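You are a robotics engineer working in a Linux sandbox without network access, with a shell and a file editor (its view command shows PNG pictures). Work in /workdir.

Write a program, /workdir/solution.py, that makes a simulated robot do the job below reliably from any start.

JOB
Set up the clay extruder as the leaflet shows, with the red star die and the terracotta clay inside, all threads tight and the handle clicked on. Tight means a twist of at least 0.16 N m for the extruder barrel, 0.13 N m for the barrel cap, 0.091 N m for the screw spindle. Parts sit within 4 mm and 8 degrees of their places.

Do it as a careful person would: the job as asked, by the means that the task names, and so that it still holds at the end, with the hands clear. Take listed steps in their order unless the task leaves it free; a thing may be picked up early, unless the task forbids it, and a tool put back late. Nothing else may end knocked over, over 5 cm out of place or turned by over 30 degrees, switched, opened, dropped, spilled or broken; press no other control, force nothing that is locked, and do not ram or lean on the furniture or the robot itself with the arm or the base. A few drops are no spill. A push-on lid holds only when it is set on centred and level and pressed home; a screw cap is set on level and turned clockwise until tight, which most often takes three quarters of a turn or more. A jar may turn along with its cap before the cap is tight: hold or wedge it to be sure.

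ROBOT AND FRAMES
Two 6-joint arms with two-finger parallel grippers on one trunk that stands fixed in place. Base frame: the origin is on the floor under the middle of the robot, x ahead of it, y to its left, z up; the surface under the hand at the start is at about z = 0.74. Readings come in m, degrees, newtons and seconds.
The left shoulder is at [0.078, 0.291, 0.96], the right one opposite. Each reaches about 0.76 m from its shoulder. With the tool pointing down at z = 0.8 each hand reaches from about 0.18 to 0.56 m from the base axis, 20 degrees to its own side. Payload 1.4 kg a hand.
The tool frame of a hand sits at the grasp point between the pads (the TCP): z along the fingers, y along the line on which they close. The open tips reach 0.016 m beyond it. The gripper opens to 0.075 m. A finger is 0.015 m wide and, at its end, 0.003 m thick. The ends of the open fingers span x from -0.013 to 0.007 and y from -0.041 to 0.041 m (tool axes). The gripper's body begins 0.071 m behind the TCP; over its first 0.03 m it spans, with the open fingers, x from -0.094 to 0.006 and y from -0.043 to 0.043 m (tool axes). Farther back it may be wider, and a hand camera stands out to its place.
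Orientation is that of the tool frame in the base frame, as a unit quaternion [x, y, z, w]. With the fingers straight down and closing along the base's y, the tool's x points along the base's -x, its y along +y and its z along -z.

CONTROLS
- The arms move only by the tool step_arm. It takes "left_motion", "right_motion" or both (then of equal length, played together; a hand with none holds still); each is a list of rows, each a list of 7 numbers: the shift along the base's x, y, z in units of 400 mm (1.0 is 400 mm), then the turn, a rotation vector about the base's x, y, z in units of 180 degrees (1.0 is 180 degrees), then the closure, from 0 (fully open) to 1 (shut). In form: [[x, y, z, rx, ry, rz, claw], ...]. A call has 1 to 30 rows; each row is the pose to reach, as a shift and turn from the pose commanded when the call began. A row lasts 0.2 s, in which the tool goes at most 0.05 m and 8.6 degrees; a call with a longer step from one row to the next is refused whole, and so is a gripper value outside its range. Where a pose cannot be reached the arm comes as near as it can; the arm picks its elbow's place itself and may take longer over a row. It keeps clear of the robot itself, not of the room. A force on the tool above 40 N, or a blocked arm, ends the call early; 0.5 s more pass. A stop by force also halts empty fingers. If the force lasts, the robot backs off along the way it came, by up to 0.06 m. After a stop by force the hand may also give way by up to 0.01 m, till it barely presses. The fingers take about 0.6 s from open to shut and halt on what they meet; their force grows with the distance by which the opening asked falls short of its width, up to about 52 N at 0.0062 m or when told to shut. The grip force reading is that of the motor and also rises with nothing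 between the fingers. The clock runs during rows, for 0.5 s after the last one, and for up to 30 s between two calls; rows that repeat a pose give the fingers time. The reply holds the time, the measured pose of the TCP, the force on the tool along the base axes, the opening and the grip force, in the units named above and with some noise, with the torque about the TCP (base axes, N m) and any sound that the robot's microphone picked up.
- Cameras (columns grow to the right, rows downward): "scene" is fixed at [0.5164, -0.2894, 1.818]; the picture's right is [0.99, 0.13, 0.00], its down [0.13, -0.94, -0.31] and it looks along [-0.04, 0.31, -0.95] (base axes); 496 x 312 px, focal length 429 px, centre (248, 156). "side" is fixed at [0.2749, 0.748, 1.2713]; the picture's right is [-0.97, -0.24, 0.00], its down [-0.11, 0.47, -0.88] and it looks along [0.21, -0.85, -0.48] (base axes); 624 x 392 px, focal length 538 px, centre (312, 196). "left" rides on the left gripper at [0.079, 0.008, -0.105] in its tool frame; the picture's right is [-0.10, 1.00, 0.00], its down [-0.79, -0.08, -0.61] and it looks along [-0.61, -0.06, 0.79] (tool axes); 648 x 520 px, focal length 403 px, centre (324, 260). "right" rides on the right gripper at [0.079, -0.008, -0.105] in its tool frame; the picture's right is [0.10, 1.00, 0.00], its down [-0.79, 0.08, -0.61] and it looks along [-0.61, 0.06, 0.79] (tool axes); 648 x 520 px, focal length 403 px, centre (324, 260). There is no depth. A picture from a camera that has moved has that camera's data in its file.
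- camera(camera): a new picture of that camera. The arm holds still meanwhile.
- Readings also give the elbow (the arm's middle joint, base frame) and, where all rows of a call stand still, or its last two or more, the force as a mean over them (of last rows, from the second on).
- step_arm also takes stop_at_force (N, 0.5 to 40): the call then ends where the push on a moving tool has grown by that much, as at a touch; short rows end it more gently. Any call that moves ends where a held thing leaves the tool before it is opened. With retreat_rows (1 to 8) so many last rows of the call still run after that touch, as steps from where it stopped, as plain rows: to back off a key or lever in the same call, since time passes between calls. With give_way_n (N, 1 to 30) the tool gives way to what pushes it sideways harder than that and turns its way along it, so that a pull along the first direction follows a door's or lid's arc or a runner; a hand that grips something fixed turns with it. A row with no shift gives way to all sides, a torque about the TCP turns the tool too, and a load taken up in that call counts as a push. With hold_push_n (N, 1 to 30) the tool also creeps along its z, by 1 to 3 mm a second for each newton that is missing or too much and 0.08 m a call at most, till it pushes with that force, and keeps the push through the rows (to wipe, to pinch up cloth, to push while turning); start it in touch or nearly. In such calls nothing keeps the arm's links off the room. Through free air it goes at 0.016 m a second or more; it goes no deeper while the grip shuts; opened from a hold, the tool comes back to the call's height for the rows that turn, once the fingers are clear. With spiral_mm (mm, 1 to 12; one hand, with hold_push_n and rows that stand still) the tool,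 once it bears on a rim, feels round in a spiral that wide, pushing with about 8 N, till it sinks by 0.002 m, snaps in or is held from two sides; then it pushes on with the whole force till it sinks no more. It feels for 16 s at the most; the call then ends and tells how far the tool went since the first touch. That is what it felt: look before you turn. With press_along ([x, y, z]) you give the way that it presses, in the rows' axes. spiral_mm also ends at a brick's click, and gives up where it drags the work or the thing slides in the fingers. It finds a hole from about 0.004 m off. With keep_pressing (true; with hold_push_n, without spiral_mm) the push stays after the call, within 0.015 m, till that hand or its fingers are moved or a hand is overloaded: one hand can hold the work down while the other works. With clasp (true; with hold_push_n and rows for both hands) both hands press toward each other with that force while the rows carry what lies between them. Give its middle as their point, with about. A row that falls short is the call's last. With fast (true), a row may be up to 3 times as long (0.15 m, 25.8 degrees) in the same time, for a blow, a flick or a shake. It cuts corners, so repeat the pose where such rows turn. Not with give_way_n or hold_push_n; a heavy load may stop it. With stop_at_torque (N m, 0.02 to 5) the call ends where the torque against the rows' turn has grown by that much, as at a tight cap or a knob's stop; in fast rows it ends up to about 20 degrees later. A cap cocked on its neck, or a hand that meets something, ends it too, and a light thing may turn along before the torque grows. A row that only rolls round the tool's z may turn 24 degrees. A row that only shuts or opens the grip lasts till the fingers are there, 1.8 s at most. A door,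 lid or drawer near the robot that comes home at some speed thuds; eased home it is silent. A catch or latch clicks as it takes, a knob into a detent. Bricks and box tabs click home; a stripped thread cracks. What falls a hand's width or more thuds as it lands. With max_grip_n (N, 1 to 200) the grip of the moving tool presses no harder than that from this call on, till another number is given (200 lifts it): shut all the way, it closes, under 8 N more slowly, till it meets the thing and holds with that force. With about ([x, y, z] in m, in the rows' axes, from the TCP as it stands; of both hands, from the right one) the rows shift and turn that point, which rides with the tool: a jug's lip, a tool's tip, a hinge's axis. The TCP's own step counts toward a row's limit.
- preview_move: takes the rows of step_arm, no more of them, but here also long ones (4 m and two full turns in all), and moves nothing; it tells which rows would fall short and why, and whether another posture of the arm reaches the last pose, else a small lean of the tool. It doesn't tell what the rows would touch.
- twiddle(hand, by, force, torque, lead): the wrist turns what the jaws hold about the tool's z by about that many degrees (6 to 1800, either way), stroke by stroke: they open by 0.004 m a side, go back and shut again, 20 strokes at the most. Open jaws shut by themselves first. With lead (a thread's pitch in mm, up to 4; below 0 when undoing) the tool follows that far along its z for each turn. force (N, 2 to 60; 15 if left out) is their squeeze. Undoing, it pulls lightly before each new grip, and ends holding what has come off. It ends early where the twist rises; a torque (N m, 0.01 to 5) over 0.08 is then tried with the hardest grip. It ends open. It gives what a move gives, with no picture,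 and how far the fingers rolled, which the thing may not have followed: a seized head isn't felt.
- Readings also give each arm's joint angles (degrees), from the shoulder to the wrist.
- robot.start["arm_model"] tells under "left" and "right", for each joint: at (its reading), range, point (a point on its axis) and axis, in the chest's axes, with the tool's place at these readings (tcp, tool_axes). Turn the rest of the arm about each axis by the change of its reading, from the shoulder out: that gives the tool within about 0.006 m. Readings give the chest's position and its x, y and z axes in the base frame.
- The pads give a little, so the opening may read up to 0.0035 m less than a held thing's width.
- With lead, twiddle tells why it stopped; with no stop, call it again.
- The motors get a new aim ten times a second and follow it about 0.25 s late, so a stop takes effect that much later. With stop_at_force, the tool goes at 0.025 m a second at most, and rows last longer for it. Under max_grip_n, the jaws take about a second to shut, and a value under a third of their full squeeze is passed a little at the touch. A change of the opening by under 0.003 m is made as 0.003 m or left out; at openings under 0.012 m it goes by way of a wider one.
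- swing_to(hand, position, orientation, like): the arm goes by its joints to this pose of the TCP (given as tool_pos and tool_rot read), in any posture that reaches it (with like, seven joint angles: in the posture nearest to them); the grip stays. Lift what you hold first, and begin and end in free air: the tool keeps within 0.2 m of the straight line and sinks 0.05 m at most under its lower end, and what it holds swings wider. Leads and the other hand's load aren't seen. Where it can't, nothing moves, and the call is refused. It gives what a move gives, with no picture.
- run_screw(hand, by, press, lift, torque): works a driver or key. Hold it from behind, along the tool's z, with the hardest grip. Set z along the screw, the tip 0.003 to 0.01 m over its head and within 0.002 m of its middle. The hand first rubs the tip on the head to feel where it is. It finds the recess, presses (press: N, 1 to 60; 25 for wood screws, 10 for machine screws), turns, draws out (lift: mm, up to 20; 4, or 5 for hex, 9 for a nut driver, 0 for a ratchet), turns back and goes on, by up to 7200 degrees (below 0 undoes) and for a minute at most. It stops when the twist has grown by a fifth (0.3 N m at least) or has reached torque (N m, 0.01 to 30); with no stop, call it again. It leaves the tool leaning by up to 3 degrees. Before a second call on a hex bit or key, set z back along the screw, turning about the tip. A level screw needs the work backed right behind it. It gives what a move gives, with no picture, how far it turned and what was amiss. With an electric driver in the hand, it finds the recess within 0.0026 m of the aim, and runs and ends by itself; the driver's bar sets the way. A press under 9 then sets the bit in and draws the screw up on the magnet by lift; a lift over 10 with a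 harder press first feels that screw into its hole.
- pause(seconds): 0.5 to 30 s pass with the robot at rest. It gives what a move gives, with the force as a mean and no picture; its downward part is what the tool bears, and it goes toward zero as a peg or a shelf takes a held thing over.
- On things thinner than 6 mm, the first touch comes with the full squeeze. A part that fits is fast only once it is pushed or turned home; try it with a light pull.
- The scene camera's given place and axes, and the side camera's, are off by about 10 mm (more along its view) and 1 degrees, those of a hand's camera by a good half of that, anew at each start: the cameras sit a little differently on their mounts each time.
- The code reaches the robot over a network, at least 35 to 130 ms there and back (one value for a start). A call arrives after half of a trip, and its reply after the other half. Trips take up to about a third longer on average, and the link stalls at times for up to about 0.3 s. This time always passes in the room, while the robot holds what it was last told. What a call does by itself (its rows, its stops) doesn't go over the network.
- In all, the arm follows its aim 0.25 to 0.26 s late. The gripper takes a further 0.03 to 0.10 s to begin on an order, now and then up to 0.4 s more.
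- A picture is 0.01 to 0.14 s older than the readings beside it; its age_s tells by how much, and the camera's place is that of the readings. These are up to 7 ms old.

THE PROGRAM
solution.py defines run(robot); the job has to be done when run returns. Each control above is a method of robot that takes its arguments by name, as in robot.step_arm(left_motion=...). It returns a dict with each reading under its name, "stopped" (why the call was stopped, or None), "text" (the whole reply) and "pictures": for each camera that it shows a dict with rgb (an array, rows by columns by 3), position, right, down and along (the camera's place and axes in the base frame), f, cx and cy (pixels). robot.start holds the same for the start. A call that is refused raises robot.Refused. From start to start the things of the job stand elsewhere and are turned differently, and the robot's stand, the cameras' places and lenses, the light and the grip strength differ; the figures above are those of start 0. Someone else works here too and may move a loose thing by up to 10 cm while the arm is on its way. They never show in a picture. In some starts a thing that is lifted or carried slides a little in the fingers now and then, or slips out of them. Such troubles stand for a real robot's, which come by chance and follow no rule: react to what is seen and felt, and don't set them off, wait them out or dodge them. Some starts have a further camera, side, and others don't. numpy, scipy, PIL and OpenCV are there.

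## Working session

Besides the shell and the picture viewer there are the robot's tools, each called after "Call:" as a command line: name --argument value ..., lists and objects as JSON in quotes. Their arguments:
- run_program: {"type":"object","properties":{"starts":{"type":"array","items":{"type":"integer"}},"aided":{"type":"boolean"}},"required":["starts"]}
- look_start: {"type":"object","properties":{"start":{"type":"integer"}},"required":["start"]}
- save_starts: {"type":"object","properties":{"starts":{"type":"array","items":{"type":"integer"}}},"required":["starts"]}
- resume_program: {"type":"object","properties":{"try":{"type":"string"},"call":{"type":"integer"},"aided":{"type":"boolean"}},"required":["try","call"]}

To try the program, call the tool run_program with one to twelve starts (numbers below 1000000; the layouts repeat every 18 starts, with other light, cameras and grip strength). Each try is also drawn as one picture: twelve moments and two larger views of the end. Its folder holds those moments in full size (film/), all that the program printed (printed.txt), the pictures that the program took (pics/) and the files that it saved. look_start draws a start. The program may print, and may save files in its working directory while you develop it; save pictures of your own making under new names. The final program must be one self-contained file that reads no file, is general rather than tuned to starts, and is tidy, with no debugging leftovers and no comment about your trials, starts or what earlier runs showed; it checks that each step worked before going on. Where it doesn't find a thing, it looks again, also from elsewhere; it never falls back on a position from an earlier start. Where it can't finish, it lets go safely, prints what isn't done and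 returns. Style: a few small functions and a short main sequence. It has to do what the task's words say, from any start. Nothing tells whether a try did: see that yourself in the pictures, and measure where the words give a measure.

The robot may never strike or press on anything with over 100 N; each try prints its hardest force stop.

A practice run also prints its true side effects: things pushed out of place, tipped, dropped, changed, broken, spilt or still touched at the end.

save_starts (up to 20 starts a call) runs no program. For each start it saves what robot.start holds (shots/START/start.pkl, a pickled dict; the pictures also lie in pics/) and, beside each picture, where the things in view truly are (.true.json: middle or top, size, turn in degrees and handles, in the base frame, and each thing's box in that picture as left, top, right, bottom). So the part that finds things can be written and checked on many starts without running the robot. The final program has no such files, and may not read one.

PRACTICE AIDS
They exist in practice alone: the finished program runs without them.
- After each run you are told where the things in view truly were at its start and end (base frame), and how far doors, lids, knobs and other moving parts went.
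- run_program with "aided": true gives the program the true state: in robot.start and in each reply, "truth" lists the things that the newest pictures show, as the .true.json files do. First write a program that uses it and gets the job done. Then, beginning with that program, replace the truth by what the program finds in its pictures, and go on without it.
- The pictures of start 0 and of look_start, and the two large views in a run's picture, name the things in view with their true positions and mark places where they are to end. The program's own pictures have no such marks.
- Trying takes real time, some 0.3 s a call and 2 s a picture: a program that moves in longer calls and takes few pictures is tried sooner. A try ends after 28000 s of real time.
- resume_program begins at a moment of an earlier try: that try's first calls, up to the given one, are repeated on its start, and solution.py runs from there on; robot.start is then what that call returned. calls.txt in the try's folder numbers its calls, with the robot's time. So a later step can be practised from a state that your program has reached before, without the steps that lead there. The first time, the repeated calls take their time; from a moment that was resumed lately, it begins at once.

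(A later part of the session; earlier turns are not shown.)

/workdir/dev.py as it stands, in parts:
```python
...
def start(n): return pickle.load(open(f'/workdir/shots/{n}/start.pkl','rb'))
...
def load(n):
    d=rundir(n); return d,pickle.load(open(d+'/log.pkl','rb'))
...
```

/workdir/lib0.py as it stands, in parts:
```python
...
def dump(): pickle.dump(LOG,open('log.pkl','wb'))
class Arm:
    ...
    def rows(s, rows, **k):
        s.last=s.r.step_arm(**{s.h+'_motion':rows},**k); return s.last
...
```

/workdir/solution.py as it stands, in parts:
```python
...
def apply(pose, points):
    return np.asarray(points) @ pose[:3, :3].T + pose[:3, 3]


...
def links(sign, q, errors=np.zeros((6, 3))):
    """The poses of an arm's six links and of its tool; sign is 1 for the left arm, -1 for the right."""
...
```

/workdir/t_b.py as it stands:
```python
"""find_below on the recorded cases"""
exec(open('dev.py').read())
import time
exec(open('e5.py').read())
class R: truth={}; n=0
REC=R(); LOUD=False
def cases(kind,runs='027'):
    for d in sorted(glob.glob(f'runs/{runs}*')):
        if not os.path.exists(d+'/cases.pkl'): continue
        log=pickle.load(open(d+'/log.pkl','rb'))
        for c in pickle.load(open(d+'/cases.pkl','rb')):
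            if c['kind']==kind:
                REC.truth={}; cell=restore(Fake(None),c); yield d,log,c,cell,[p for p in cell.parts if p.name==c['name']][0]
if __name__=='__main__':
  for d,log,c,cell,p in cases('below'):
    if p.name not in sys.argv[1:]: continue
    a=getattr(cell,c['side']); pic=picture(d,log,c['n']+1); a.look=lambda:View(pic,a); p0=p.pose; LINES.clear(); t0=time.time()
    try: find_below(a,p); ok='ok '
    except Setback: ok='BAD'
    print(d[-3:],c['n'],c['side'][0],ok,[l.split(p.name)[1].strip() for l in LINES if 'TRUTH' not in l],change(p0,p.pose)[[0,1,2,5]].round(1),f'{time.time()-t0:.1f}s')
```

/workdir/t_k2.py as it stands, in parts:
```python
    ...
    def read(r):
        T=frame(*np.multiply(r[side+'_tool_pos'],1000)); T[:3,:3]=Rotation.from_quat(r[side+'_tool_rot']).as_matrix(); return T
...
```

```bash
cd /workdir; cat src/j_handling.py src/k_building.py src/l_main.py
```

```text
# ---------------------------------------------------------------- taking and laying down

def park(cell, arm):
    if norm(arm.joints - arm.home) > 8:
        travel(arm, arm.tool_at(arm.home), cell.room(arm))


def find_in_hand(part, view):
    """Fits the held part to the picture, wherever between the fingers it has slid; False if that fails."""
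    arm = part.holder
    if arm.gap < part.width - 6:
        raise Setback(f"the {part.name} is not in the hand")
    pivot = arm.pose @ frame(*part.pinch)
    guesses = [pivot @ frame(ry=turn) @ inv(pivot) @ arm.pose @ part.held @ frame(z=-slide)
               for slide, turn in [(0, 0), (6, 0), (-6, 0), (0, 10), (0, -10), (11, 0), (0, 22), (0, -22)]]
    seen = best_fit(view, part, guesses, pivot, [2.5, 0.7, 2.5, 1, 5, 1], 0.4) > 0.4
    part.pose = part.pose if seen else guesses[0]
    part.held = inv(arm.pose) @ part.pose
    return seen


def find_below(arm, part):
    """Looks at the part on the table from close by, going by its colour and by its edges."""
    view, poses = arm.look(), part.turnings(part.grounded(part.pose), 7)
    fits = [(confirm(view, part, poses, 28, search), part.pose) for search in (View.shift_onto, View.lay_onto)]
    merit, part.pose = max(fits, key=lambda fit: fit[0])
    if merit < 0.42:
        raise Setback(f"the {part.name} is not where it was")
    TLOG(None, part)


def pick(cell, arm, part, grasp):
    """Takes the part and lifts it; False if it lies too far from where the grasp was planned."""
    LOG('PICK', part.name, arm.side, round(grasp.mark, 2), grasp.pitch, grasp.hold, round(grasp.gap), 't', arm.reply['t'])
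    park(cell, cell.other(arm))
    planned, hand = part.pose, part.grasp(grasp.pitch, grasp.hold)
    travel(arm, raised(grasp.pose @ hand, RISE), cell.room(arm), gap=grasp.gap)
    find_below(arm, part)
    goal = part.pose @ inv(planned) @ grasp.pose @ hand
    LOG('  pregrasp', change(planned, part.pose).round(1))
    if norm(change(grasp.pose @ hand, goal)) > 12 or arm.slack(goal) < 0:
        return False
    arm.move(raised(goal, 14))
    arm.settle(raised(goal, 12), part.pinch, 2.5, tries=2)
    arm.move(goal)
    arm.settle(goal, part.pinch, 1.5, tries=4)
    LOG('  miss', change(goal, arm.pose).round(1))
    arm.grip(0, part.force)
    LOG('  gap', round(arm.gap, 1))
    if abs(arm.gap - grasp.hold.width + 1.5) > 4:
        raise Setback(f"the fingers missed the {part.name}")
    part.holder, part.width, part.origin = arm, grasp.hold.width, goal @ inv(hand)
    part.held = frame(*(inv(arm.pose) @ goal)[:3, 3] * [1, 0, 1]) @ inv(hand)
    arm.move(raised(goal, RISE))
    find_in_hand(part, arm.look())
    TLOG(cell, part)
    return True


def let_go(arm, part):
    """Opens the fingers and draws them back."""
    arm.grip(part.opening)
    part.holder = None
    arm.back_off(35, 20)


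def lay_down(cell, part, pose):
    arm = part.holder
    travel(arm, raised(pose @ inv(part.held), RISE), cell.room(arm, part), part)
    find_in_hand(part, arm.look())
    goal = pose @ inv(part.held)
    arm.move(raised(goal, 10))
    arm.move(raised(goal, -1), free=False, pace=6)
    arm.play([arm.joints], free=False, push=1.5)
    LOG('  laid', change(goal, arm.pose).round(1), arm.reply[arm.side + '_force'])
    arm.grip(part.width + 17)
    part.pose, part.holder, part.state = pose, None, "loose"
    arm.move(raised(arm.pose, RISE))


def fetch(cell, part):
    """Gets the part into the left hand, held fit for building, and gives the pitch; may lay it elsewhere first."""
    suits, room = building_grips(cell, part), cell.room(without=part)
    for moves in range(6):
        grasp = building_grasp(cell, part, part.pose, room, suits)
        if grasp.mark < 0.5 - 0.15 * moves or not grasp.mark:
            mark, arm, take, pose = staging(cell, part, room, suits)
            if mark > 1.5 * grasp.mark:
                if pick(cell, arm, part, take):
                    lay_down(cell, part, pose)
                    find_below(arm, part)
                continue
        if not grasp.mark:
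            break
        if pick(cell, cell.left, part, grasp):
            return grasp.pitch
    raise Setback(f"there is no way to take the {part.name}")


# ---------------------------------------------------------------- building

PUSH = 8.0   # N; bearing down keeps the loose stand from turning along


def watch(cell, height, poses):
    """Takes the right camera to where it sees the tower from the side, clear of these left tool poses."""
    left, right, target = cell.left, cell.right, cell.axis + (0, 0, height)
    busy = Room([np.vstack([hand_balls(p, left.gap), arm_balls(left, left.joints_for(p))])[:, :3] for p in poses])
    room, options = cell.room(right), []
    for yaw, pitch, distance in itertools.product((0, 15, 30, 45), (0, 10, 20, 30, 40), (300, 350, 400, 450, 520)):
        pose = right.eye_on(target, right.bearing(target) + yaw, pitch, distance)
        if right.slack(pose) > 5 and pose[2, 3] > TABLE + 90 and room.clearance(hand_balls(pose, right.gap)) > 25:
            sight = target - apply(pose, right.mount[:3, 3])
            apart = math.degrees(math.atan2(sight[1], sight[0])) - left.bearing(target)
            balls = np.vstack([hand_balls(pose, right.gap), arm_balls(right, right.joints_for(pose))])
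            mark = busy.clearance(balls, 120) / 10 - abs(apart - 85) / 20 - abs(pitch - 10) / 10 - distance / 100
            options.append((mark, pose))
    if not options:
        raise Setback("the right camera cannot get a view of the stand")
    travel(right, max(options, key=lambda option: option[0])[1], room)


def two_views(cell, part):
    """Pictures of the tower from both hands, roughly laid on it."""
    left, tower = cell.left, cell.tower
    own, side = left.look(), cell.right.look()
    whole = cell.tower_with(part) if part.thread and not part.holder else tower
    own.screens += [part] * (whole is tower)
    across = own.pose[:3, 0] * [1, 1, 0]
    guesses = [frame(*across * step) @ raised(tower.pose, up) for step, up in [(0, 0), (7, 0), (-7, 0), (0, 5), (0, -5), (14, 0), (-14, 0)]]
    best_fit(own, whole, guesses, tower.pose, [2, 2, 2, 0, 0, 1], 0.66)
    tower.pose = whole.pose
    side.screens.append(Fingers(left.pose, left.gap))
    side.turn_onto(tower, 24)
    for view in (own, side):
        view.screens += [part, tower]
    return own, side


def fit_both(cell, part, views, pivot, spread):
    """Fits the part and the tower to both views; gives the shares of the part and of the tower in each."""
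    tower = cell.tower
    arrange = nudging((part, pivot), (tower, tower.pose), (views[1], cell.on_axis(cell.top)))
    shares = track([(view, body) for body in (part, tower) for view in views], arrange,
                   [*spread, 2, 2, 2, 0, 0, 1, 3, 3, 3, 0.4, 0.4, 0.4], reaches=(6, 4, 3, 2, 1.5, 1))
    LOG('both', np.round(shares, 2), 'part', np.r_[change(tower.pose, part.pose)[:3], part.pose[:2, 2] * 57.3].round(1), 'tower', cell.axis.round(1))
    TLOG(cell, part)
    if shares[3] < 0.45:
        raise Setback("the stand is not where it was")
    return shares[:2], shares[2:]


def gauge(cell, part):
    """Measures how the held part and the tower stand to each other."""
    left = cell.left
    part.pose = left.pose @ part.held
    views = two_views(cell, part)
    if track([(views[0], part)], lambda x: None, [1], reaches=(1.5,))[0] < 0.45 and not find_in_hand(part, views[0]):
        raise Setback(f"the {part.name} is not to be made out in the hand")
    fit_both(cell, part, views, left.pose @ frame(*part.pinch), [1.5, 0.7, 1.5, 1, 3, 1])
    part.held = inv(left.pose) @ part.pose


def measure(cell, part, height):
    """How high the released part stands upright on the tower; None if it is not seen there."""
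    part.pose = cell.on_axis(height, part.yaw)
    views = two_views(cell, part)
    part.pose = cell.on_axis(height, part.yaw)
    shares, _ = fit_both(cell, part, views, part.pose, [1, 1, 2, 1.5, 1.5, 0 if part.round else 6])
    offset = change(cell.on_axis(0, part.yaw), part.pose)
    part.yaw += offset[5]
    return offset[2] if max(shares) > 0.6 and norm(offset[:2]) < 3 and norm(offset[3:5]) < 6 else None


def over(cell, part, height, yaw):
    """The tool pose, at that yaw, that holds the part upright on the tower's axis."""
    return cell.on_axis(height, yaw - heading(inv(part.held))) @ inv(part.held)


def held_height(cell, part):
    return (cell.left.pose @ part.held)[2, 3] - cell.axis[2]


def set_on(cell, part, yaws):
    """Brings the held part over the tower, centres it and lowers it until it has gone in."""
    left, yaw = cell.left, yaws[1]
    travel(left, over(cell, part, part.entry + 22, yaw), cell.room(left, part), part)
    part.pose, part.state = left.pose @ part.held, "offered"
    watch(cell, part.entry + 10, [over(cell, part, part.entry, turn) for turn in yaws])
    gauge(cell, part)
    for _ in range(4):
        left.move(over(cell, part, part.entry + 8, yaw))
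        gauge(cell, part)
        left.settle(over(cell, part, part.entry, yaw), part.held[:3, 3], 1, 6)
        LOG('  settled', REL(cell, part))
        left.sink(held_height(cell, part) - max(part.landing - 2, part.entry - 7), free=False)
        LOG('  sunk', REL(cell, part), left.reply['left_force'])
        left.move(over(cell, part, part.landing, yaw), pace=4, free=False, push=2)
        LOG('  landed', REL(cell, part), left.reply['left_force'])
        gauge(cell, part)
        if held_height(cell, part) < (part.entry + part.landing) / 2 + 0.5:
            return
    raise Setback(f"the {part.name} does not go in")


def arc(cell, hand, height, start, end):
    """The joint angles that take a grasp round the tower's axis."""
    yaws = np.linspace(start, end, 2 + int(abs(end - start) / 7.5))[1:]
    return [cell.left.joints_for(cell.on_axis(height, yaw) @ hand) for yaw in yaws]


def start_thread(cell, part, yaws):
    """Gives the held part its first turn, so that it stands by itself."""
    hand = inv(cell.on_axis(0)) @ over(cell, part, 0, 0)
    cell.left.play(arc(cell, hand, held_height(cell, part), *yaws[::-1]), free=False, push=3)
    LOG('first', REL(cell, part), cell.left.reply['left_force'], cell.left.reply['left_moment'])


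def stroke(cell, part, hand, height, yaws, idle):
    """Takes a new grip and turns the part clockwise, in short steps once it resists; True if it is tight.

    idle gathers the moments that the joints' friction shows while the thread runs freely.
    """
    left, (low, yaw) = cell.left, yaws
    left.play(arc(cell, hand, height, heading(left.pose), yaw), gap=part.opening)
    left.settle(cell.on_axis(height, yaw) @ hand, part.pinch, 2, tries=3)
    SLOG(cell, part, '  back', hand, height)
    step, gap, surplus = 4, 0, 0
    while yaw > low + 2 and surplus < 0.35:
        start, yaw = yaw, max(yaw - step, low)
        left.play(arc(cell, hand, height, start, yaw), free=False, gap=gap, push=PUSH, max_grip_n=200)
        SLOG(cell, part, '  probe', hand, height)
        moment, gap = left.reply["left_moment"][2], None
        idle += [moment] * (moment < 0.25)
        twist = moment - np.median(idle)
        surplus += max(twist - part.thread.twist, 0)
        step = 3 if twist > 0.06 else 16 if height < part.seat + 2.2 else 48
    LOG('stroke', round(surplus, 2), round(np.median(idle), 2))
    left.grip(part.opening)
    return surplus >= 0.35


def inspect(cell, part, hand, yaws, height):
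    """Takes both cameras to the tower and measures the part that was set on it."""
    poses = [cell.on_axis(part.landing, yaw) @ hand for yaw in yaws]
    travel(cell.left, raised(poses[1] @ frame(z=-35), 20), cell.room(cell.left), gap=part.opening)
    watch(cell, part.entry + 10, poses)
    return measure(cell, part, height)


def misplaced(part):
    part.state = "loose"
    return Setback(f"the {part.name} is not in its place")


def screw_down(cell, part):
    """Turns the part that stands on the tower until it is tight and home."""
    left, hand = cell.left, part.grasp(part.thread.pitch, part.thread.hold)
    yaws, idle = turning_range(left, cell.axis, hand, (part.seat, part.landing), 100), [0.15]
    height = inspect(cell, part, hand, yaws, (part.landing + part.seat) / 2 if part.state == "turned" else part.landing)
    if height is None:
        raise misplaced(part)
    part.state = "turned"
    left.move(cell.on_axis(height, yaws[1]) @ hand)
    for count in range(1, 40):
        if stroke(cell, part, hand, height, yaws, idle):
            let_go(left, part)
            if (measure(cell, part, height) or math.inf) > part.seat + 2:
                raise Setback(f"the {part.name} binds before it is home")
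            return
        height = max(part.seat, height - np.ptp(yaws) / 360 * part.thread.lead)
        if count % 4 == 0:
            height = measure(cell, part, height) or height
    raise Setback(f"the {part.name} does not get tight")


def click_on(cell, part):
    """Presses the part that rests on the tower down, ever harder, until it is heard to snap."""
    left, hand = cell.left, part.grasp(part.pitch)
    height = inspect(cell, part, hand, [part.yaw] * 2, part.landing)
    if height is None:
        raise misplaced(part)
    if not left.snaps:
        left.move(cell.on_axis(height, part.yaw) @ hand)
        left.settle(cell.on_axis(height, part.yaw) @ hand, part.pinch, 1.5, tries=4)
        left.grip(0)
        for push in range(8, 37, 4):
            left.play([left.joints_for(cell.on_axis(part.seat, part.yaw) @ hand)], free=False, push=push)
            SLOG(cell, part, f'  press {push}', hand, part.seat)
            if left.snaps:
                break
        let_go(left, part)
        height = measure(cell, part, part.seat) or math.inf
    if not left.snaps or height > part.seat + 2.5:
        raise Setback(f"the {part.name} is not clicked on")


def check_seat(cell, part):
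    """Makes sure that a part that is only laid in lies in its place; clay and piston sink out of sight."""
    sinks = part.seat + part.height < cell.top
    height = inspect(cell, part, part.grasp(part.pitch), [part.yaw] * 2, part.landing if sinks else part.seat)
    if height is not None if sinks else height is None or abs(height - part.seat) > 2.5:
        raise misplaced(part)


def build_in(cell, part):
    if part.state == "loose":
        if part.pose is None:
            raise Setback(f"the {part.name} is not to be seen")
        part.pitch = fetch(cell, part)
        yaws = turning_range(cell.left, cell.axis, part.grasp(part.pitch), part.travel, 70 if part.thread else 0)
        part.yaw, cell.left.snaps = yaws[1], 0
        SAVE(cell, part.name + '_held')
        set_on(cell, part, yaws)
        part.state = "set on"
        if part.thread:
            start_thread(cell, part, yaws)
        let_go(cell.left, part)
    (screw_down if part.thread else click_on if part.name == "handle" else check_seat)(cell, part)
    cell.add(part)
    SAVE(cell, part.name)


# ---------------------------------------------------------------- the job

def withdraw(cell):
    """Empties the hands and parks the arms. A part that is still held is laid back where it was taken."""
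    for part in cell.parts:
        arm = part.holder
        if arm and part.state in ("loose", "offered"):
            arm.back_off(0, 30)
            if arm.gap > part.width - 6:
                lay_down(cell, part, part.origin)
        part.holder = None
    for arm in (cell.right, cell.left):
        if arm.gap < OPEN - 3:
            arm.grip(min(OPEN, arm.gap + 17))
            arm.back_off(25, 25)
        if cell.tower.pose is None:
            arm.play([arm.home])
        else:
            park(cell, arm)


def build_with_retries(cell, part):
    """Builds the part in. After a setback it looks at the whole table again, each time from other places."""
    for attempt in range(8):
        try:
            if attempt or cell.tower.pose is None:
                withdraw(cell)
                survey(cell, (0, -60, 60)[attempt % 3])
            build_in(cell, part)
            return True
        except (Setback, cell.robot.Refused) as trouble:
            print("Setback:", trouble)
            LOG('SETBACK', trouble)
    return False


def finish(cell):
    for _ in range(3):
        try:
            return withdraw(cell)
        except (Setback, cell.robot.Refused) as trouble:
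            print("Setback:", trouble)
            LOG('SETBACK', trouble)


def job(robot):
    cell = Cell(robot)
    done = all(build_with_retries(cell, part) for part in cell.parts)
    finish(cell)
    undone = [part.name for part in cell.parts if part.state != "built"]
    print("The extruder is set up." if done else "Not built in: " + ", ".join(undone))
```

```bash
cd /workdir; cat src/x_dev.py e5.py m8.py build.py collect.py t_g2.py sim.py; ps aux | grep python
```

```text
# dev harness
import pickle, traceback, time
np.set_printoptions(precision=2, suppress=True, linewidth=200)
LINES = []
def LOG(*a):
    LINES.append(f"[{REC.n if REC else 0}] " + ' '.join(str(x) for x in a))
    if LOUD: print(LINES[-1])
REC = None; LOUD = False
class Rec:
    def __init__(s, robot):
        s.r = robot; s.start = robot.start; s.Refused = robot.Refused; s.log = [('start', {}, s.strip(robot.start))]; s.n = 0
        s.truth = {t['name']: t for t in robot.start.get('truth') or []}
    def strip(s, r):
        r = dict(r)
        if r.get('pictures'): r['pictures'] = {k: dict({a: b for a, b in p.items() if a != 'rgb'}, **({'png': p['png'] if 'png' in p else cv2.imencode('.png', p['rgb'])[1]} if RESUME else {})) for k, p in r['pictures'].items()}
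        return r
    def __getattr__(s, name):
        def call(**k):
            s.n += 1
            t0 = time.time()
            try: r = getattr(s.r, name)(**k); r['real'] = (t0, time.time())
            except s.Refused as e:
                s.log.append((name, k, dict(refused=str(e)))); raise
            s.log.append((name, k, s.strip(r))); s.truth.update({t['name']: t for t in r.get('truth') or []}); return r
        return call
RESUME = None
class Hybrid:
    """replays an earlier try's replies up to a call, then goes on live"""
    def __init__(s, robot, name, until):
        import glob
        s.r, s.until, s.i, s.Refused = robot, until, 0, robot.Refused
        s.d = sorted(glob.glob(f'/workdir/runs/{name}*'))[-1]; s.log = pickle.load(open(s.d + '/log.pkl', 'rb')); s.start = s.get(0)
    def get(s, i):
        r = dict(s.log[i][2])
        if 'refused' in r: raise s.Refused(r['refused'])
        if r.get('pictures'): r['pictures'] = {c: dict(p, rgb=cv2.imdecode(p['png'], 1)) if 'png' in p else old_picture(s.d, s.log, i, c) for c, p in r['pictures'].items()}
        return r
    def __getattr__(s, name):
        def call(**k):
            s.i += 1
            if s.i > s.until: return getattr(s.r, name)(**k)
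            assert s.log[s.i][0] == name, f'diverged at {s.i}'
            return s.get(s.i)
        return call
def old_picture(d, log, i, cam):
    import glob, os
    num = lambda f: int(os.path.basename(f).split('_')[0])
    f = f'{d}/pics/000_{cam}.png' if i == 0 else sorted((f for f in glob.glob(d + '/pics/*.png') if num(f) > 0), key=num)[sum(1 for l in log[1:i] if l[2].get('pictures'))]
    return dict(log[i][2]['pictures'][cam], rgb=cv2.imread(f)[..., ::-1].copy())
def run(robot):
    global REC
    if RESUME and type(robot).__name__ != 'Replay': robot = Hybrid(robot, *RESUME)
    REC = Rec(robot)
    try: main(REC)
    except Exception: print(traceback.format_exc()[-700:]); LOG(traceback.format_exc())
    finally:
        if type(robot).__name__ != 'Replay':
            pickle.dump(REC.log, open('log.pkl', 'wb')); open('lines.txt', 'w').write('\n'.join(LINES) + '\n')
def TRUTH(name):
    return REC.truth.get(name)
NAMES=dict(die='star die',barrel='extruder barrel',clay='terracotta clay roll',piston='brass piston',cap='barrel cap',spindle='screw spindle',handle='tee handle')
def centre(name): return np.array(TRUTH(name)['centre'])*1000
def true_pose(part):
    t=TRUTH(NAMES[part.name])
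    tilt={'barrel':frame(ry=95),'spindle':frame(ry=-90)}.get(part.name,np.eye(4)) if t['tilt']>45 else np.eye(4)
    return frame(*centre(t['name']))@frame(rz=t['yaw'])@tilt@frame(z=-part.height/2)
def TLOG(cell,part):
    t=TRUTH(NAMES[part.name]); st=TRUTH('extruder stand')
    if not t or not st: return
    d=centre(t['name'])-centre('extruder stand')+(2.5,0,33-part.height/2)
    if norm(d[:2])<30: LOG('   TRUTH',part.name,d.round(1),t['yaw'],t['tilt'],'stand',centre('extruder stand')[:2],st['yaw'])
    else: LOG('   TRUTH',part.name,centre(t['name']),t['yaw'],t['tilt'],'model',part.middle.round(1))
def REL(cell,part):
    p=cell.left.pose@part.held; return np.r_[change(cell.tower.pose,p)[:3],p[:2,2]*57.3,heading(cell.left.pose)].round(1)
def SLOG(cell,part,tag,g,z):
    L=cell.left; r=L.reply; h=heading(L.pose); t=TRUTH(NAMES[part.name]); st=TRUTH('extruder stand')
    LOG(tag,'t',r['t'],round(h,1),change(cell.on_axis(z,h)@g,L.pose)[:3].round(1),'gap',round(L.gap,1),'F',r['left_force'],'Mz',r['left_moment'][2],'STOP'*bool(r['stopped']),*(('z',round(t['centre'][2]*1000-740-part.height/2,1),t['yaw'],t['tilt'],'stand',centre('extruder stand')[:2],st['yaw']) if t and st else ()))
def SAVE(cell,tag):
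    S=dict(arms=[{k:v for k,v in a.__dict__.items() if k not in('robot',)} for a in (cell.left,cell.right)],parts=[(p.pose,p.held,p.state,p.origin,p.holder and p.holder.side) for p in cell.parts],more=[(p.width,p.pitch,p.yaw) for p in cell.parts],tower=cell.tower.pose,clutter=cell.clutter,truth=REC.truth,n=REC.n)
    if type(REC.r).__name__!='Replay': pickle.dump(S,open(f'ck_{tag}.pkl','wb'))
    LOG('CHECKPOINT',tag,REC.n,'t',max(a.reply['t'] for a in (cell.left,cell.right)))
def restore(robot,f):
    S=pickle.load(open(f,'rb')) if isinstance(f,str) else f; cell=Cell.__new__(Cell); cell.robot=robot; arms=[]
    for d in S['arms']:
        a=Arm.__new__(Arm); a.green=np.float32([.3,.2,4.4]); a.__dict__.update(d); a.robot=robot; arms.append(a)
    cell.left,cell.right=arms; cell.tower=Body(STAND,S['tower']); cell.parts=kit(); cell.top=65.9; cell.clutter=S.get('clutter',np.zeros((0,3)))
    for p,(p.width,p.pitch,p.yaw) in zip(cell.parts,S.get('more',())): pass
    for p,(p.pose,p.held,p.state,p.origin,side) in zip(cell.parts,S['parts']):
        p.holder=side and getattr(cell,side)
        if p.state=='built': cell.add(p)
    REC.truth=dict(S['truth'],**REC.truth)
    return cell
main=job
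import glob,sys
src=''.join(open(f).read() for f in sorted(glob.glob('/workdir/src/[a-w]_*.py')))+open('/workdir/src/x_dev.py').read()
for f in sys.argv[1:]: src+='\n'+open(f).read()
compile(src,'solution.py','exec'); open('/workdir/solution.py','w').write(src)
"""replays a run with its own solution.py and records the state at each vision step: python3 collect.py run..."""
import sys,pickle,copy,os,glob,numpy as np
import dev
for run_ in sys.argv[1:]:
    d=dev.rundir(run_); G={'__name__':'sol'}; exec(compile(open(d+'/solution.py').read(),'solution.py','exec'),G); cases=[]; cells=[]
    ci=G['Cell'].__init__
    def init(s,r,ci=ci): ci(s,r); cells.append(s)
    G['Cell'].__init__=init
    def snap(kind,part,**k):
        c=cells[0]
        cases.append(copy.deepcopy(dict(kind=kind,n=G['REC'].n,name=part.name,arms=[{a:v for a,v in x.__dict__.items() if a not in('robot','reply')} for x in (c.left,c.right)],
            parts=[(p.pose,p.held,p.state,p.origin,p.holder and p.holder.side) for p in c.parts],tower=c.tower.pose,truth=G['REC'].truth,**k)))
    def wrap(name,f):
        g=G[name]
        def h(*a,**k): f(*a,**k); return g(*a,**k)
        G[name]=h
    wrap('find_below',lambda arm,part:snap('below',part,side=arm.side))
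    wrap('find_in_hand',lambda part,view:snap('hand',part,side=part.holder.side,joints=view.joints))
    wrap('gauge',lambda cell,part:snap('gauge',part))
    wrap('measure',lambda cell,part,height,*a:snap('measure',part,height=height))
    try: G['run'](dev.Replay(d))
    except dev.Done as e: print(e)
    pickle.dump(cases,open(d+'/cases.pkl','wb')); print(run_,len(cases),G['REC'].n,flush=True)
exec(open("t_g.py").read().split("\nif __name__")[0])
for d,log,c,cell,p in cases('measure',sys.argv[1]):
    if not p.thread: continue
    hook(cell,d,log,c); LINES.clear(); t0=cell.tower.pose; REC.truth=c['truth']; REC.truth.update({t['name']:t for k in(1,2) for t in log[c['n']+k][2].get('truth') or []})
    try: h=measure(cell,p,c['height'])
    except Setback as e: h=str(e)
    print(d[-3:],c['n'],p.name[:3],round(c['height'],1),h and round(h,1),LINES[-1].split(p.name)[1].split(']')[0],'|',LINES[0].split('tower')[1].split(']')[0],LINES[1].split('both')[1].split(']')[0],change(t0,cell.tower.pose)[:3].round(1))
"""crude stand-in robot for catching program errors: python3 sim.py layout [files]"""
import sys,pickle,json,glob,os,numpy as np,cv2,time
G={'__name__':'sol'}; exec(compile(open(os.environ.get('SOL','/workdir/solution.py')).read(),'solution.py','exec'),G); globals().update({k:v for k,v in G.items() if not k.startswith('__')})
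NAMES=dict(die='star die',barrel='extruder barrel',clay='terracotta clay roll',piston='brass piston',cap='barrel cap',spindle='screw spindle',handle='tee handle')
STANDS={**{k:(510,50) for k in(0,4,16)},1:(560,50),7:(510,100),2:(510,250),15:(510,250),**{k:(510,150) for k in(3,10,11,12,13,14)},5:(460,300),8:(460,300),6:(510,100),17:(510,100),9:(560,100)}
COL=dict(die=(130,30,25),barrel=(120,122,118),clay=(150,70,35),piston=(120,95,35),cap=(45,45,42),spindle=(125,125,120),handle=(190,145,30))
G['fit_mount']=lambda v:True
ARMS={}; _i=Arm.__init__
def init(s,robot,side): _i(s,robot,side); ARMS[side]=s
Arm.__init__=init
class Sim:
    class Refused(Exception): pass
    def __init__(s,n):
        st=pickle.load(open(f'/workdir/shots/{n}/start.pkl','rb')); s.T={}; s.st=st; s.t=0; s.calls=0; s.pics=0
        for f in glob.glob(f'/workdir/shots/{n}/pics/*.true.json'): s.T.update({t['name']:t for t in json.load(open(f))['things']})
        s.stand=Body(STAND,frame(*STANDS[n%18],TABLE)); s.parts=kit(); s.turn={}
        for p in s.parts:
            t=s.T[NAMES[p.name]]; p.pose=frame(*np.array(t['centre'])*1000,rz=t['yaw'])@{'barrel':frame(ry=95),'spindle':frame(ry=-90)}.get(p.name,np.eye(4))@frame(z=-p.height/2)
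        s.other=[(Body([box(-np.array(t['size'])*500,np.array(t['size'])*500)],frame(*np.array(t['centre'])*1000,rz=t['yaw'])),(170,130,85) if 'block' in k else (30,60,130)) for k,t in s.T.items() if k not in NAMES.values() and 'extruder' not in k]
        s.q={a:np.delete(st[a+'_joint angles'],2) for a in('left','right')}; s.sg=dict(left=1,right=-1)
        s.cmd={a:links(s.sg[a],s.q[a])[-1] for a in s.q}; s.gap=dict(left=75,right=75); s.held={}; s.mz=0
        s.mount={a:inv(s.cmd[a])@camera_pose(st['pictures'][a]) for a in s.q}
        s.start=dict(s.reply(),pictures={c:s.shot(c) for c in st['pictures']})
    def tool(s,a): return links(s.sg[a],s.q[a])[-1]
    def truth(s):
        T=dict(s.T)
        for p in s.parts:
            up=p.pose[2,2]>.7; v=p.pose[:3,0] if up else p.pose[:3,2]*(1 if p.name=='barrel' else -1)
            T[NAMES[p.name]]=dict(name=NAMES[p.name],centre=list(p.middle/1000),yaw=round(math.degrees(math.atan2(v[1],v[0]))),tilt=0 if up else 90,size=s.T[NAMES[p.name]]['size'])
        T['extruder stand']=dict(name='extruder stand',centre=list((s.stand.pose[:3,3]+(2.5,0,33))/1000),yaw=-90,tilt=0,size=[.13,.105,.066]); return list(T.values())
    def reply(s,text='',stopped=None):
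        r=dict(t=round(s.t,1),text=text,stopped=stopped,truth=s.truth())
        for a in s.q:
            P=s.tool(a); r.update({a+'_tool_pos':list(P[:3,3]/1000),a+'_tool_rot':list(Rotation.from_matrix(P[:3,:3]).as_quat()),a+'_force':[0,0,0],a+'_moment':[0,0,s.mz],a+'_finger_gap':s.gap[a]/1000,a+'_gripper_force':0,a+'_joint angles':list(np.insert(s.q[a],2,0))})
        return r
    def shot(s,c):
        p=dict(s.st['pictures'][c]); h,w=p['rgb'].shape[:2]; P=s.tool(c)@s.mount[c] if c in s.q else camera_pose(p)
        im=np.zeros((h*2,w*2,3),np.uint8); im[:]=(62,92,72); I=inv(P); S=[]
        bodies=[(s.stand,(150,145,125))]+[(q,COL[q.name]) for q in s.parts]+s.other+[(Fingers(s.tool(a),s.gap[a]),(30,28,25)) for a in s.q]
        for b,col in bodies:
            for k,so in enumerate(b.solids):
                v=apply(I@b.pose,so.corners)
                if v[:,2].min()>10: S.append((np.linalg.norm(v.mean(0)),v,np.array(col)*(1-.13*(k%3))))
        for _,v,col in sorted(S,key=lambda x:-x[0]):
            u=((v[:,:2]/v[:,2:]*p['f']+(p['cx'],p['cy']))*2-.5)*16
            cv2.fillConvexPoly(im,cv2.convexHull(np.clip(u,-1e6,1e6).astype(np.int32)),col.tolist(),cv2.LINE_8,4)
        p.update(rgb=cv2.resize(im,(w,h),interpolation=cv2.INTER_AREA),position=list(P[:3,3]/1000),right=list(P[:3,0]),down=list(P[:3,1]),along=list(P[:3,2])); return p
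    def camera(s,camera): s.pics+=1; return dict(pictures={camera:s.shot(camera)},truth=s.truth())
    def pause(s,seconds): s.t+=seconds; return s.reply()
    def swing_to(s,hand,**k): s.cmd[hand]=s.tool(hand); return s.reply()
    def step_arm(s,left_motion=None,right_motion=None,**o):
        a='left' if left_motion else 'right'; rows=left_motion or right_motion; c0=s.cmd[a]; last=np.zeros(6); s.calls+=1; text=''
        assert 0<len(rows)<=30; json.dumps([rows,o]); s.t+=.6+.2*len(rows); load=ARMS[a].load if a in ARMS else 0; q0=s.q[a]; h0=heading(s.tool(a))
        for row in rows:
            d=np.array(row[:6])*[400,400,400,180,180,180]
            if norm((d-last)[:3])>50 or norm(change(frame(*last),frame(*d))[3:])>8.6 or not 0<=row[6]<=1: raise s.Refused('step')
            last=d; s.cmd[a]=changed(c0,d); q=angles(s.sg[a],s.cmd[a]); gap=75*(1-row[6])
            if a in s.held and gap>s.gap[a]+1:
                p,_=s.held.pop(a); s.t+=.5
                if norm(p.pose[:2,3]-s.stand.pose[:2,3])<8:
                    p.pose=frame(*s.stand.pose[:3,3]+(0,0,max(p.seat,p.landing-s.turn.get(p.name,0)/360*p.thread.lead) if p.thread else p.seat),rz=heading(p.pose))
                else: p.pose=raised(p.pose,TABLE-apply(p.pose,np.vstack([x.corners for x in p.solids]))[:,2].min())
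            if a not in s.held:
                if gap<1 and s.gap[a]>1:
                    s.t+=1; h0=heading(s.tool(a))
                    for p in s.parts:
                        if norm(apply(p.pose,p.points)-apply(s.tool(a),(0,0,9)),axis=1).min()<3 and p.name not in('die','clay','piston')[:3*(norm(p.pose[:2,3]-s.stand.pose[:2,3])<8)]: s.held[a]=(p,inv(s.tool(a))@p.pose); gap=p.width-1
                s.gap[a]=gap
            on=a in s.held and np.any(load)
            if not on or row is rows[-1]: s.q[a]=np.clip(s.q[a],q-load-SAG-FRICTION,q-load-SAG+FRICTION)
            if (s.q[a]<JOINT_LOW-3).any() or (s.q[a]>JOINT_HIGH+3).any(): text='out of reach'
            if a in s.held: s.held[a][0].pose=s.tool(a)@s.held[a][1]
        s.mz=0
        if a in s.held and norm(s.held[a][0].pose[:2,3]-s.stand.pose[:2,3])<8 and np.any(load):
            p=s.held[a][0]; s.turn[p.name]=s.turn.get(p.name,0)+h0-heading(s.tool(a)); s.mz=.15+.5*(s.turn[p.name]>360/p.thread.lead*(p.landing-p.seat) if p.thread else 0)
            if p.name=='handle' and norm(load)>4: text='heard: snap'
        return s.reply(text)
if __name__=='__main__':
    os.makedirs('/tmp/sim',exist_ok=True); os.chdir('/tmp/sim'); t0=time.time(); r=Sim(int(sys.argv[1])); G['run'](r)
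    os.system(f'cp lines.txt lines{sys.argv[1]}.txt')
    print('layout',sys.argv[1],'calls',r.calls,'pics',r.pics,'sim',round(r.t),'real',round(time.time()-t0),[(p.name[:3],*(p.pose[:3,3]-r.stand.pose[:3,3]).round().astype(int).tolist()) for p in r.parts])
agent     9012  0.0  0.0   4320  2664 ?        S    18:11   0:00 grep python
```

```bash
cd /workdir; cat m9.py; python3 - <<'E'
import pickle,collections,re
R=pickle.load(open('runs/029_start114/probe.pkl','rb'))
print(len(R)); c=collections.Counter(re.sub(r'[-0-9.]+','#',t)[:300] for s,q,t in R)
for k,v in c.most_common(12): print(v,k)
E
```

```text
def main(robot):
    cell=Cell(robot); rng=np.random.default_rng(1); out=[]
    for A in (cell.left,cell.right):
        A.play([A.home]); s=A.sign; st=links(s,A.aim)[-1]; n=0
        while n<(700 if s>0 else 200):
            x,y,z=rng.uniform(230,380),s*rng.uniform(-220,450),TABLE+rng.choice([12,30,60,120,200])
            P=frame(x,y,z,rz=A.bearing((x,y))+rng.uniform(-120,120))@frame(rx=rng.uniform(-15,15))@pointing(0,rng.uniform(-50,70))
            q=angles(s,P)
            if (q<JOINT_LOW+3).any() or (q>JOINT_HIGH-3).any() or q[2]<22 or norm(change(links(s,q)[-1],P))>.1: continue
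            n+=1; up=angles(s,frame(40,0,60)@P)
            way=list(np.linspace(A.aim,up,9)[1:])+[(up+q)/2,q]
            rows=[[*(change(st,links(s,k)[-1])/[400,400,400,180,180,180]).tolist(),0] for k in way]
            try: t=robot.preview_move(**{A.side+'_motion':rows})['text']
            except robot.Refused as e: t='REF '+str(e)
            out.append((s,q,t))
    pickle.dump(out,open('probe.pkl','wb'))
900
733 every row is in reach
41 left hand would fall short: row # (row #: the arm would meet the robot's body; short by # m and # degrees; no clear posture reaches the last pose from here; it does with the tool turned by [#, #, #] degrees about the base axes)
15 left hand would fall short: row #, #, # (row #: joint # at its end (# is at the shoulder); short by # m and # degrees; another posture of the arm reaches the last pose)
15 left hand would fall short: row #, # (row #: joint # at its end (# is at the shoulder); short by # m and # degrees; another posture of the arm reaches the last pose)
13 left hand would fall short: row # (row #: joint # at its end (# is at the shoulder); short by # m and # degrees; another posture of the arm reaches the last pose)
11 right hand would fall short: row # (row #: the arm would meet the robot's body; short by # m and # degrees; no clear posture reaches the last pose from here; it does with the tool turned by [#, #, #] degrees about the base axes)
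9 left hand would fall short: row #, # (row #: the arm would meet the robot's body; short by # m and # degrees; no clear posture reaches the last pose from here; it does with the tool turned by [#, #, #] degrees about the base axes)
7 left hand would fall short: row #, #, #, # (row #: joint # at its end (# is at the shoulder); short by # m and # degrees; another posture of the arm reaches the last pose)
7 left hand would fall short: row #, #, #, #, # (row #: joint # at its end (# is at the shoulder); short by # m and # degrees; another posture of the arm reaches the last pose)
5 left hand would fall short: row #, #, #, #, #, # (row #: joint # at its end (# is at the shoulder); short by # m and # degrees; another posture of the arm reaches the last pose)
5 right hand would fall short: row #, # (row #: joint # at its end (# is at the shoulder); short by # m and # degrees; another posture of the arm reaches the last pose)
5 right hand would fall short: row #, # (row #: the arm would meet the robot's body; short by # m and # degrees; no clear posture reaches the last pose from here; it does with the tool turned by [#, #, #] degrees about the base axes)
```

```bash
cd /workdir; python3 build.py e5.py m8.py; cat > t_body.py <<'E'
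import pickle,re,numpy as np
exec(open('solution.py').read())
R=pickle.load(open('runs/029_start114/probe.pkl','rb'))
D=[]
for s,q,t in R:
    if t.startswith('every'): D.append((s,q,0))
    elif "robot's body" in t:
        m=re.search(r'fall short: row ([0-9, ]+) \(',t); rows=[int(x) for x in m.group(1).split(',')]
        sh=re.search(r'short by ([0-9.]+) m',t)
        if rows[-1]==10 and 'no clear posture' in t: D.append((s,q,1))
print(len(D),sum(d[2] for d in D))
pts=dict(tcp=(0,0,0),cam=(79,0,-105),back=(-80,0,-84),mid=(-44,0,-115),wrist=(-44,0,-166))
out=[]
for s,q,b in D:
    L=links(s,q); P=L[-1]
    out.append((b,s,{k:apply(P,v)*[1,s,1] for k,v in pts.items()},q))
for b,s,p,q in sorted([o for o in out if o[0]],key=lambda o:-min(v[0] for v in o[2].values()))[:45]:
    print(s,' '.join(f"{k}={v.round().astype(int)}" for k,v in p.items()),q.round().astype(int))
pickle.dump(out,open('/tmp/body.pkl','wb'))
E
OMP_NUM_THREADS=1 python3 t_body.py
```

```text
813 80
-1 tcp=[368  88 752] cam=[242  99 719] back=[323 102 858] mid=[280 105 836] wrist=[234 112 856] [ 47  47 152 -81 126  22]
1 tcp=[238  94 800] cam=[265 122 925] back=[223 -11 847] mid=[234   8 889] wrist=[238 -12 935] [ 60  40 102  60  98 -42]
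1 tcp=[232  53 770] cam=[236 182 745] back=[222  94 878] mid=[224 137 859] wrist=[222 183 882] [ 36  34 166 -72  45 -36]
1 tcp=[233 136 800] cam=[262 127 928] back=[217  22 815] mid=[229  29 860] wrist=[233  -4 899] [ 60  48 100  70 105 -39]
1 tcp=[242  65 752] cam=[274 166 830] back=[211  21 855] mid=[226  61 874] wrist=[226  77 923] [ 53  22 138   6  79 -59]
1 tcp=[244 145 752] cam=[308 250 800] back=[211 138 863] mid=[237 177 871] wrist=[246 204 913] [  27   16  152    6   58 -100]
1 tcp=[242 171 770] cam=[274 229 883] back=[208  88 844] mid=[223 116 879] wrist=[223 110 929] [ 49  20 138  27  95 -65]
1 tcp=[ 236 -159  770] cam=[325 -68 805] back=[ 207 -145  881] mid=[ 242 -113  884] wrist=[258 -85 924] [ 63  45  98  14  58 -74]
1 tcp=[233 111 800] cam=[233 196 900] back=[209  38 888] mid=[212  76 916] wrist=[205  80 967] [ 57  12 136  24  93 -43]
-1 tcp=[284  29 752] cam=[329  41 875] back=[203 -33 808] mid=[227 -23 848] wrist=[217 -37 896] [ 65  45 104  41 106 -81]
1 tcp=[275 -40 770] cam=[279  23 885] back=[ 211 -113  834] mid=[218 -83 871] wrist=[203 -86 919] [ 70  45  96  35 108 -51]
1 tcp=[ 233 -113  800] cam=[286 -14 869] back=[ 199 -144  906] mid=[ 221 -105  922] wrist=[226 -86 969] [ 67  38  97  28  77 -55]
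-1 tcp=[285 -58 770] cam=[310 -72 898] back=[ 199 -130  798] mid=[ 215 -129  843] wrist=[ 198 -152  885] [ 73  70  57  76 116 -68]
1 tcp=[285 135 800] cam=[336 133 921] back=[198  83 857] mid=[224  87 896] wrist=[215  72 944] [  56   22  130   36  108 -100]
1 tcp=[275  53 800] cam=[266  65 931] back=[212 -42 823] mid=[215 -29 869] wrist=[195 -51 910] [ 69  46  99  54 121 -46]
1 tcp=[269 360 800] cam=[294 300 914] back=[192 415 868] mid=[208 388 904] wrist=[195 386 953] [-33  -8 163  11  83 102]
1 tcp=[251 380 800] cam=[277 307 906] back=[192 441 880] mid=[207 409 912] wrist=[198 405 962] [-37  -6 158  18  87  87]
1 tcp=[275 183 800] cam=[312 174 926] back=[191 113 839] mid=[212 116 882] wrist=[200  94 926] [ 56  22 136  35 116 -89]
1 tcp=[272  92 800] cam=[264  89 931] back=[206  -2 813] mid=[209   5 859] wrist=[189 -21 898] [ 68  44 107  53 124 -48]
1 tcp=[286  -8 752] cam=[273 -34 880] back=[210 -95 746] mid=[212 -97 794] wrist=[ 188 -127  827] [ 73  76  61  77 128 -47]
1 tcp=[305 -21 800] cam=[188  23 841] back=[319 -32 915] mid=[275 -15 919] wrist=[247  -6 961] [ 59  26 120   6 112  31]
1 tcp=[315 -76 752] cam=[187 -84 780] back=[320 -67 868] mid=[272 -71 867] wrist=[239 -71 906] [ 64  44 104  11 126  64]
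1 tcp=[255  79 800] cam=[268  97 930] back=[187  -7 838] mid=[198   7 882] wrist=[183 -11 927] [ 68  35 113  46 114 -57]
-1 tcp=[280 166 752] cam=[181 226 815] back=[312 145 861] mid=[273 168 875] wrist=[254 179 921] [ 32  15 153 -12  91   0]
1 tcp=[306 436 770] cam=[179 434 804] back=[316 465 882] mid=[269 461 885] wrist=[237 468 924] [-44  16 149 -10  58 -27]
1 tcp=[298 -21 800] cam=[179  29 823] back=[304 -10 915] mid=[260   7 913] wrist=[229  24 951] [ 59  22 133 -14 110  32]
1 tcp=[253 292 800] cam=[179 399 783] back=[230 317 911] mid=[205 354 895] wrist=[179 390 920] [-37   5 164  13  29 -94]
1 tcp=[278 381 752] cam=[179 425 826] back=[328 375 856] mid=[287 391 874] wrist=[274 402 923] [-25  17 146   8  73 -43]
-1 tcp=[278 178 752] cam=[178 159 835] back=[337 175 852] mid=[295 169 874] wrist=[283 163 923] [ 32  21 140  12 102  37]
1 tcp=[295 153 770] cam=[178  94 774] back=[269 170 882] mid=[228 147 873] wrist=[189 136 904] [ 52  18 159 -22 137  74]
1 tcp=[306  14 860] cam=[177 -11 859] back=[286  12 974] mid=[241   3 964] wrist=[201  -5 994] [ 65  19 120  22 141  68]
1 tcp=[286  62 770] cam=[177  77 841] back=[332  59 877] mid=[288  65 893] wrist=[270  68 941] [ 48  24 129  11 102  39]
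1 tcp=[293 276 752] cam=[176 302 805] back=[316 249 863] mid=[271 261 872] wrist=[246 261 916] [ 12  11 164 -24  96  -9]
-1 tcp=[299 231 770] cam=[175 207 807] back=[310 246 884] mid=[264 236 888] wrist=[234 234 929] [ 21   6 165 -25 105  31]
1 tcp=[ 282 -141  752] cam=[ 310 -104  875] back=[ 176 -149  799] mid=[ 196 -135  840] wrist=[ 175 -127  886] [ 75  53  92  20 110 -95]
1 tcp=[271 246 752] cam=[175 233 841] back=[334 244 849] mid=[294 240 873] wrist=[284 236 923] [ 16  16 147   8  97  19]
-1 tcp=[301 203 800] cam=[174 171 812] back=[299 176 913] mid=[253 166 907] wrist=[218 150 941] [ 44   7 154  -5 134  41]
-1 tcp=[239 197 752] cam=[282 200 876] back=[174 112 797] mid=[195 121 839] wrist=[189  99 884] [ 57  32 138  29 109 -76]
1 tcp=[ 233 -153  800] cam=[174 -36 807] back=[ 222 -144  915] mid=[ 201 -102  907] wrist=[182 -68 940] [ 72  34 119 -23  98   3]
-1 tcp=[297  76 860] cam=[185  12 835] back=[253  72 967] mid=[216  49 948] wrist=[173  31 970] [ 67  18 127  35 155 101]
1 tcp=[300  94 800] cam=[172  94 832] back=[309  72 913] mid=[261  74 915] wrist=[229  67 954] [ 54  17 136   8 126  41]
1 tcp=[282 230 752] cam=[172 266 814] back=[321 231 861] mid=[277 244 874] wrist=[257 253 920] [ 13  11 159 -15  84   1]
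1 tcp=[266  -5 770] cam=[170 -54 846] back=[313  14 874] mid=[274  -5 893] wrist=[260 -13 941] [ 57  36 107  37 108  83]
1 tcp=[243 -92 770] cam=[289 -57 888] back=[ 169 -150  838] mid=[ 193 -132  875] wrist=[ 186 -139  925] [ 74  55  75  54 100 -67]
-1 tcp=[ 238 -180  752] cam=[ 316 -152  854] back=[ 169 -214  839] mid=[ 203 -200  869] wrist=[ 206 -202  919] [ 74  76  36  71  87 -83]
```

```bash
cd /workdir; cat > t_body2.py <<'E'
import pickle,numpy as np
from scipy.optimize import differential_evolution
O=pickle.load(open('/tmp/body.pkl','rb'))
b=np.array([o[0] for o in O]); keys=['tcp','cam','back','wrist']; P=np.array([[o[2][k] for k in keys] for o in O])
def sl(v):
    X,Z=v[:2]; r=np.array(v[2:6])
    d=np.hypot(np.maximum(P[...,0]-X,0),np.maximum(P[...,2]-Z,0))-r
    tr=np.hypot(P[:,1,0]-60,np.maximum(abs(P[:,1,1])-300,0))-v[6]
    return np.minimum(d.min(1),tr)
def cost(v):
    s=sl(v); return (np.maximum(s[b==1]+2,0).clip(0,15)*3).sum()+np.maximum(2-s[b==0],0).clip(0,15).sum()
r=differential_evolution(cost,[(60,220),(740,960),(0,150),(0,150),(0,150),(0,150),(0,150)],seed=1,maxiter=300,tol=1e-4)
print(r.x.round(),r.fun); s=sl(r.x)
print('blocked with slack>0',np.sort(s[b==1])[::-1][:20].round()); print('free with slack<0',np.sort(s[b==0])[:60].round())
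for i in np.where((b==1)&(s>0))[0]: print(round(s[i]),P[i].round().astype(int).tolist(),O[i][3].round())
E
OMP_NUM_THREADS=1 python3 t_body2.py
```

```text
[187. 865.   5.   2.  39.   0.  67.] 271.38676821063734
blocked with slack>0 [47.  5.  4. -1. -1. -2. -2. -2. -2. -2. -2. -2. -2. -2. -2. -2. -2. -2.
 -2. -2.]
free with slack<0 [-33. -28. -27. -26. -23. -16. -10.  -6.  -5.  -4.  -2.  -2.  -2.  -2.
  -2.  -2.  -2.  -2.  -2.  -1.  -1.  -1.  -1.  -0.  -0.  -0.   1.   1.
   1.   2.   2.   3.   4.   4.   5.   5.   6.   7.   7.   7.   7.   8.
   8.   8.   8.   8.   8.   9.   9.  10.  10.  11.  11.  11.  11.  12.
  12.  12.  12.  12.]
5 [[233, -113, 800], [286, -14, 869], [199, -144, 906], [226, -86, 969]] [ 67.  38.  97.  28.  77. -55.]
47 [[368, 88, 752], [242, 99, 719], [323, 102, 858], [234, 112, 856]] [ 47.  47. 152. -81. 126.  22.]
4 [[253, 293, 940], [128, 319, 907], [211, 323, 1044], [124, 345, 1041]] [-35. -73. 166.  30.  42. -15.]
```

```bash
cd /workdir; cat t_g.py; grep -h "PICK" runs/02[78]_start*/lines.txt | awk '{print $3,$4,$6}' | sort | uniq -c | sort -k2,2 -k4,4n | awk '{printf "%s %s %s:%s; ", $2,$3,$4,$1}'; echo; python3 - <<'E'
import pickle
s=pickle.load(open('shots/0/start.pkl','rb')); m=s['arm_model']['left']
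print([j['range'] for j in (m['joints'] if isinstance(m,dict) and 'joints' in m else m)] if 1 else m)
E
```

```text
exec(open('t_b.py').read().split("if __name__")[0])
def all_cases(runs='027'):
    for k in('gauge','measure'): yield from cases(k,runs)
def hook(cell,d,log,c):
    P=[picture(d,log,c['n']+k) for k in(1,2)]
    cell.left.look=lambda:View(P[0],cell.left); cell.right.look=lambda:View(P[1],cell.right); return P
if __name__=='__main__':
  want={tuple(a.split(':')) for a in sys.argv[1:]}; ims=[]
  for d,log,c,cell,p in all_cases():
    if (d[-3:],str(c['n']+2)) not in want: continue
    P=hook(cell,d,log,c); v=cell.left.look()
    p.pose=cell.left.pose@p.held if c['kind']=='gauge' else cell.on_axis(c['height'],p.yaw)
    v.screens+=[p,cell.tower]
    a=v.pixels(v.outline(cell.tower)[0],cell.tower.pose); b=v.pixels(v.outline(p)[0],p.pose)
    print(d[-3:],c['n'],c['kind'],p.name,len(a),len(b))
    ims.append(zoom(v.rgb,(100,0,560,440),1,[(a,(255,255,0)),(b,(0,255,255))],flip=True))
  mont(ims,'o.png',3)
barrel left -120:1; barrel left -105:2; barrel left -90:2; barrel left -75:1; barrel left -50:1; barrel left 55:4; barrel left 60:10; barrel left 75:4; barrel left 90:1; barrel left 105:1; barrel left 120:2; barrel left 130:3; barrel left 135:1; barrel left 140:1; cap right 0:7; cap right 15:3; cap right 25:1; cap left 25:7; cap left 30:1; cap right 30:1; cap left 35:2; cap left 40:2; cap right 45:1; clay left 25:7; clay left 30:4; clay left 35:1; clay left 40:2; clay left 50:1; clay left 55:1; die left 25:16; die left 30:1; die left 35:1; die left 40:1; die left 45:1; handle left 25:4; handle left 30:1; handle left 35:2; handle left 40:2; handle left 45:2; handle right 50:1; piston right 0:2; piston right 15:2; piston left 25:9; piston right 30:1; piston left 30:2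; piston left 35:1; piston left 40:1; piston left 45:1; piston right 45:1; piston right 50:2; piston left 50:3; piston left 55:1; spindle right -120:1; spindle left -75:2; spindle left 50:2; spindle left 60:2; spindle right 75:1; spindle left 75:3; spindle left 90:4; spindle right 90:7; spindle right 130:1; spindle left 135:1; spindle right 135:3; Traceback (most recent call last):
  File "<stdin>", line 3, in <module>
TypeError: string indices must be integers, not 'str'
```

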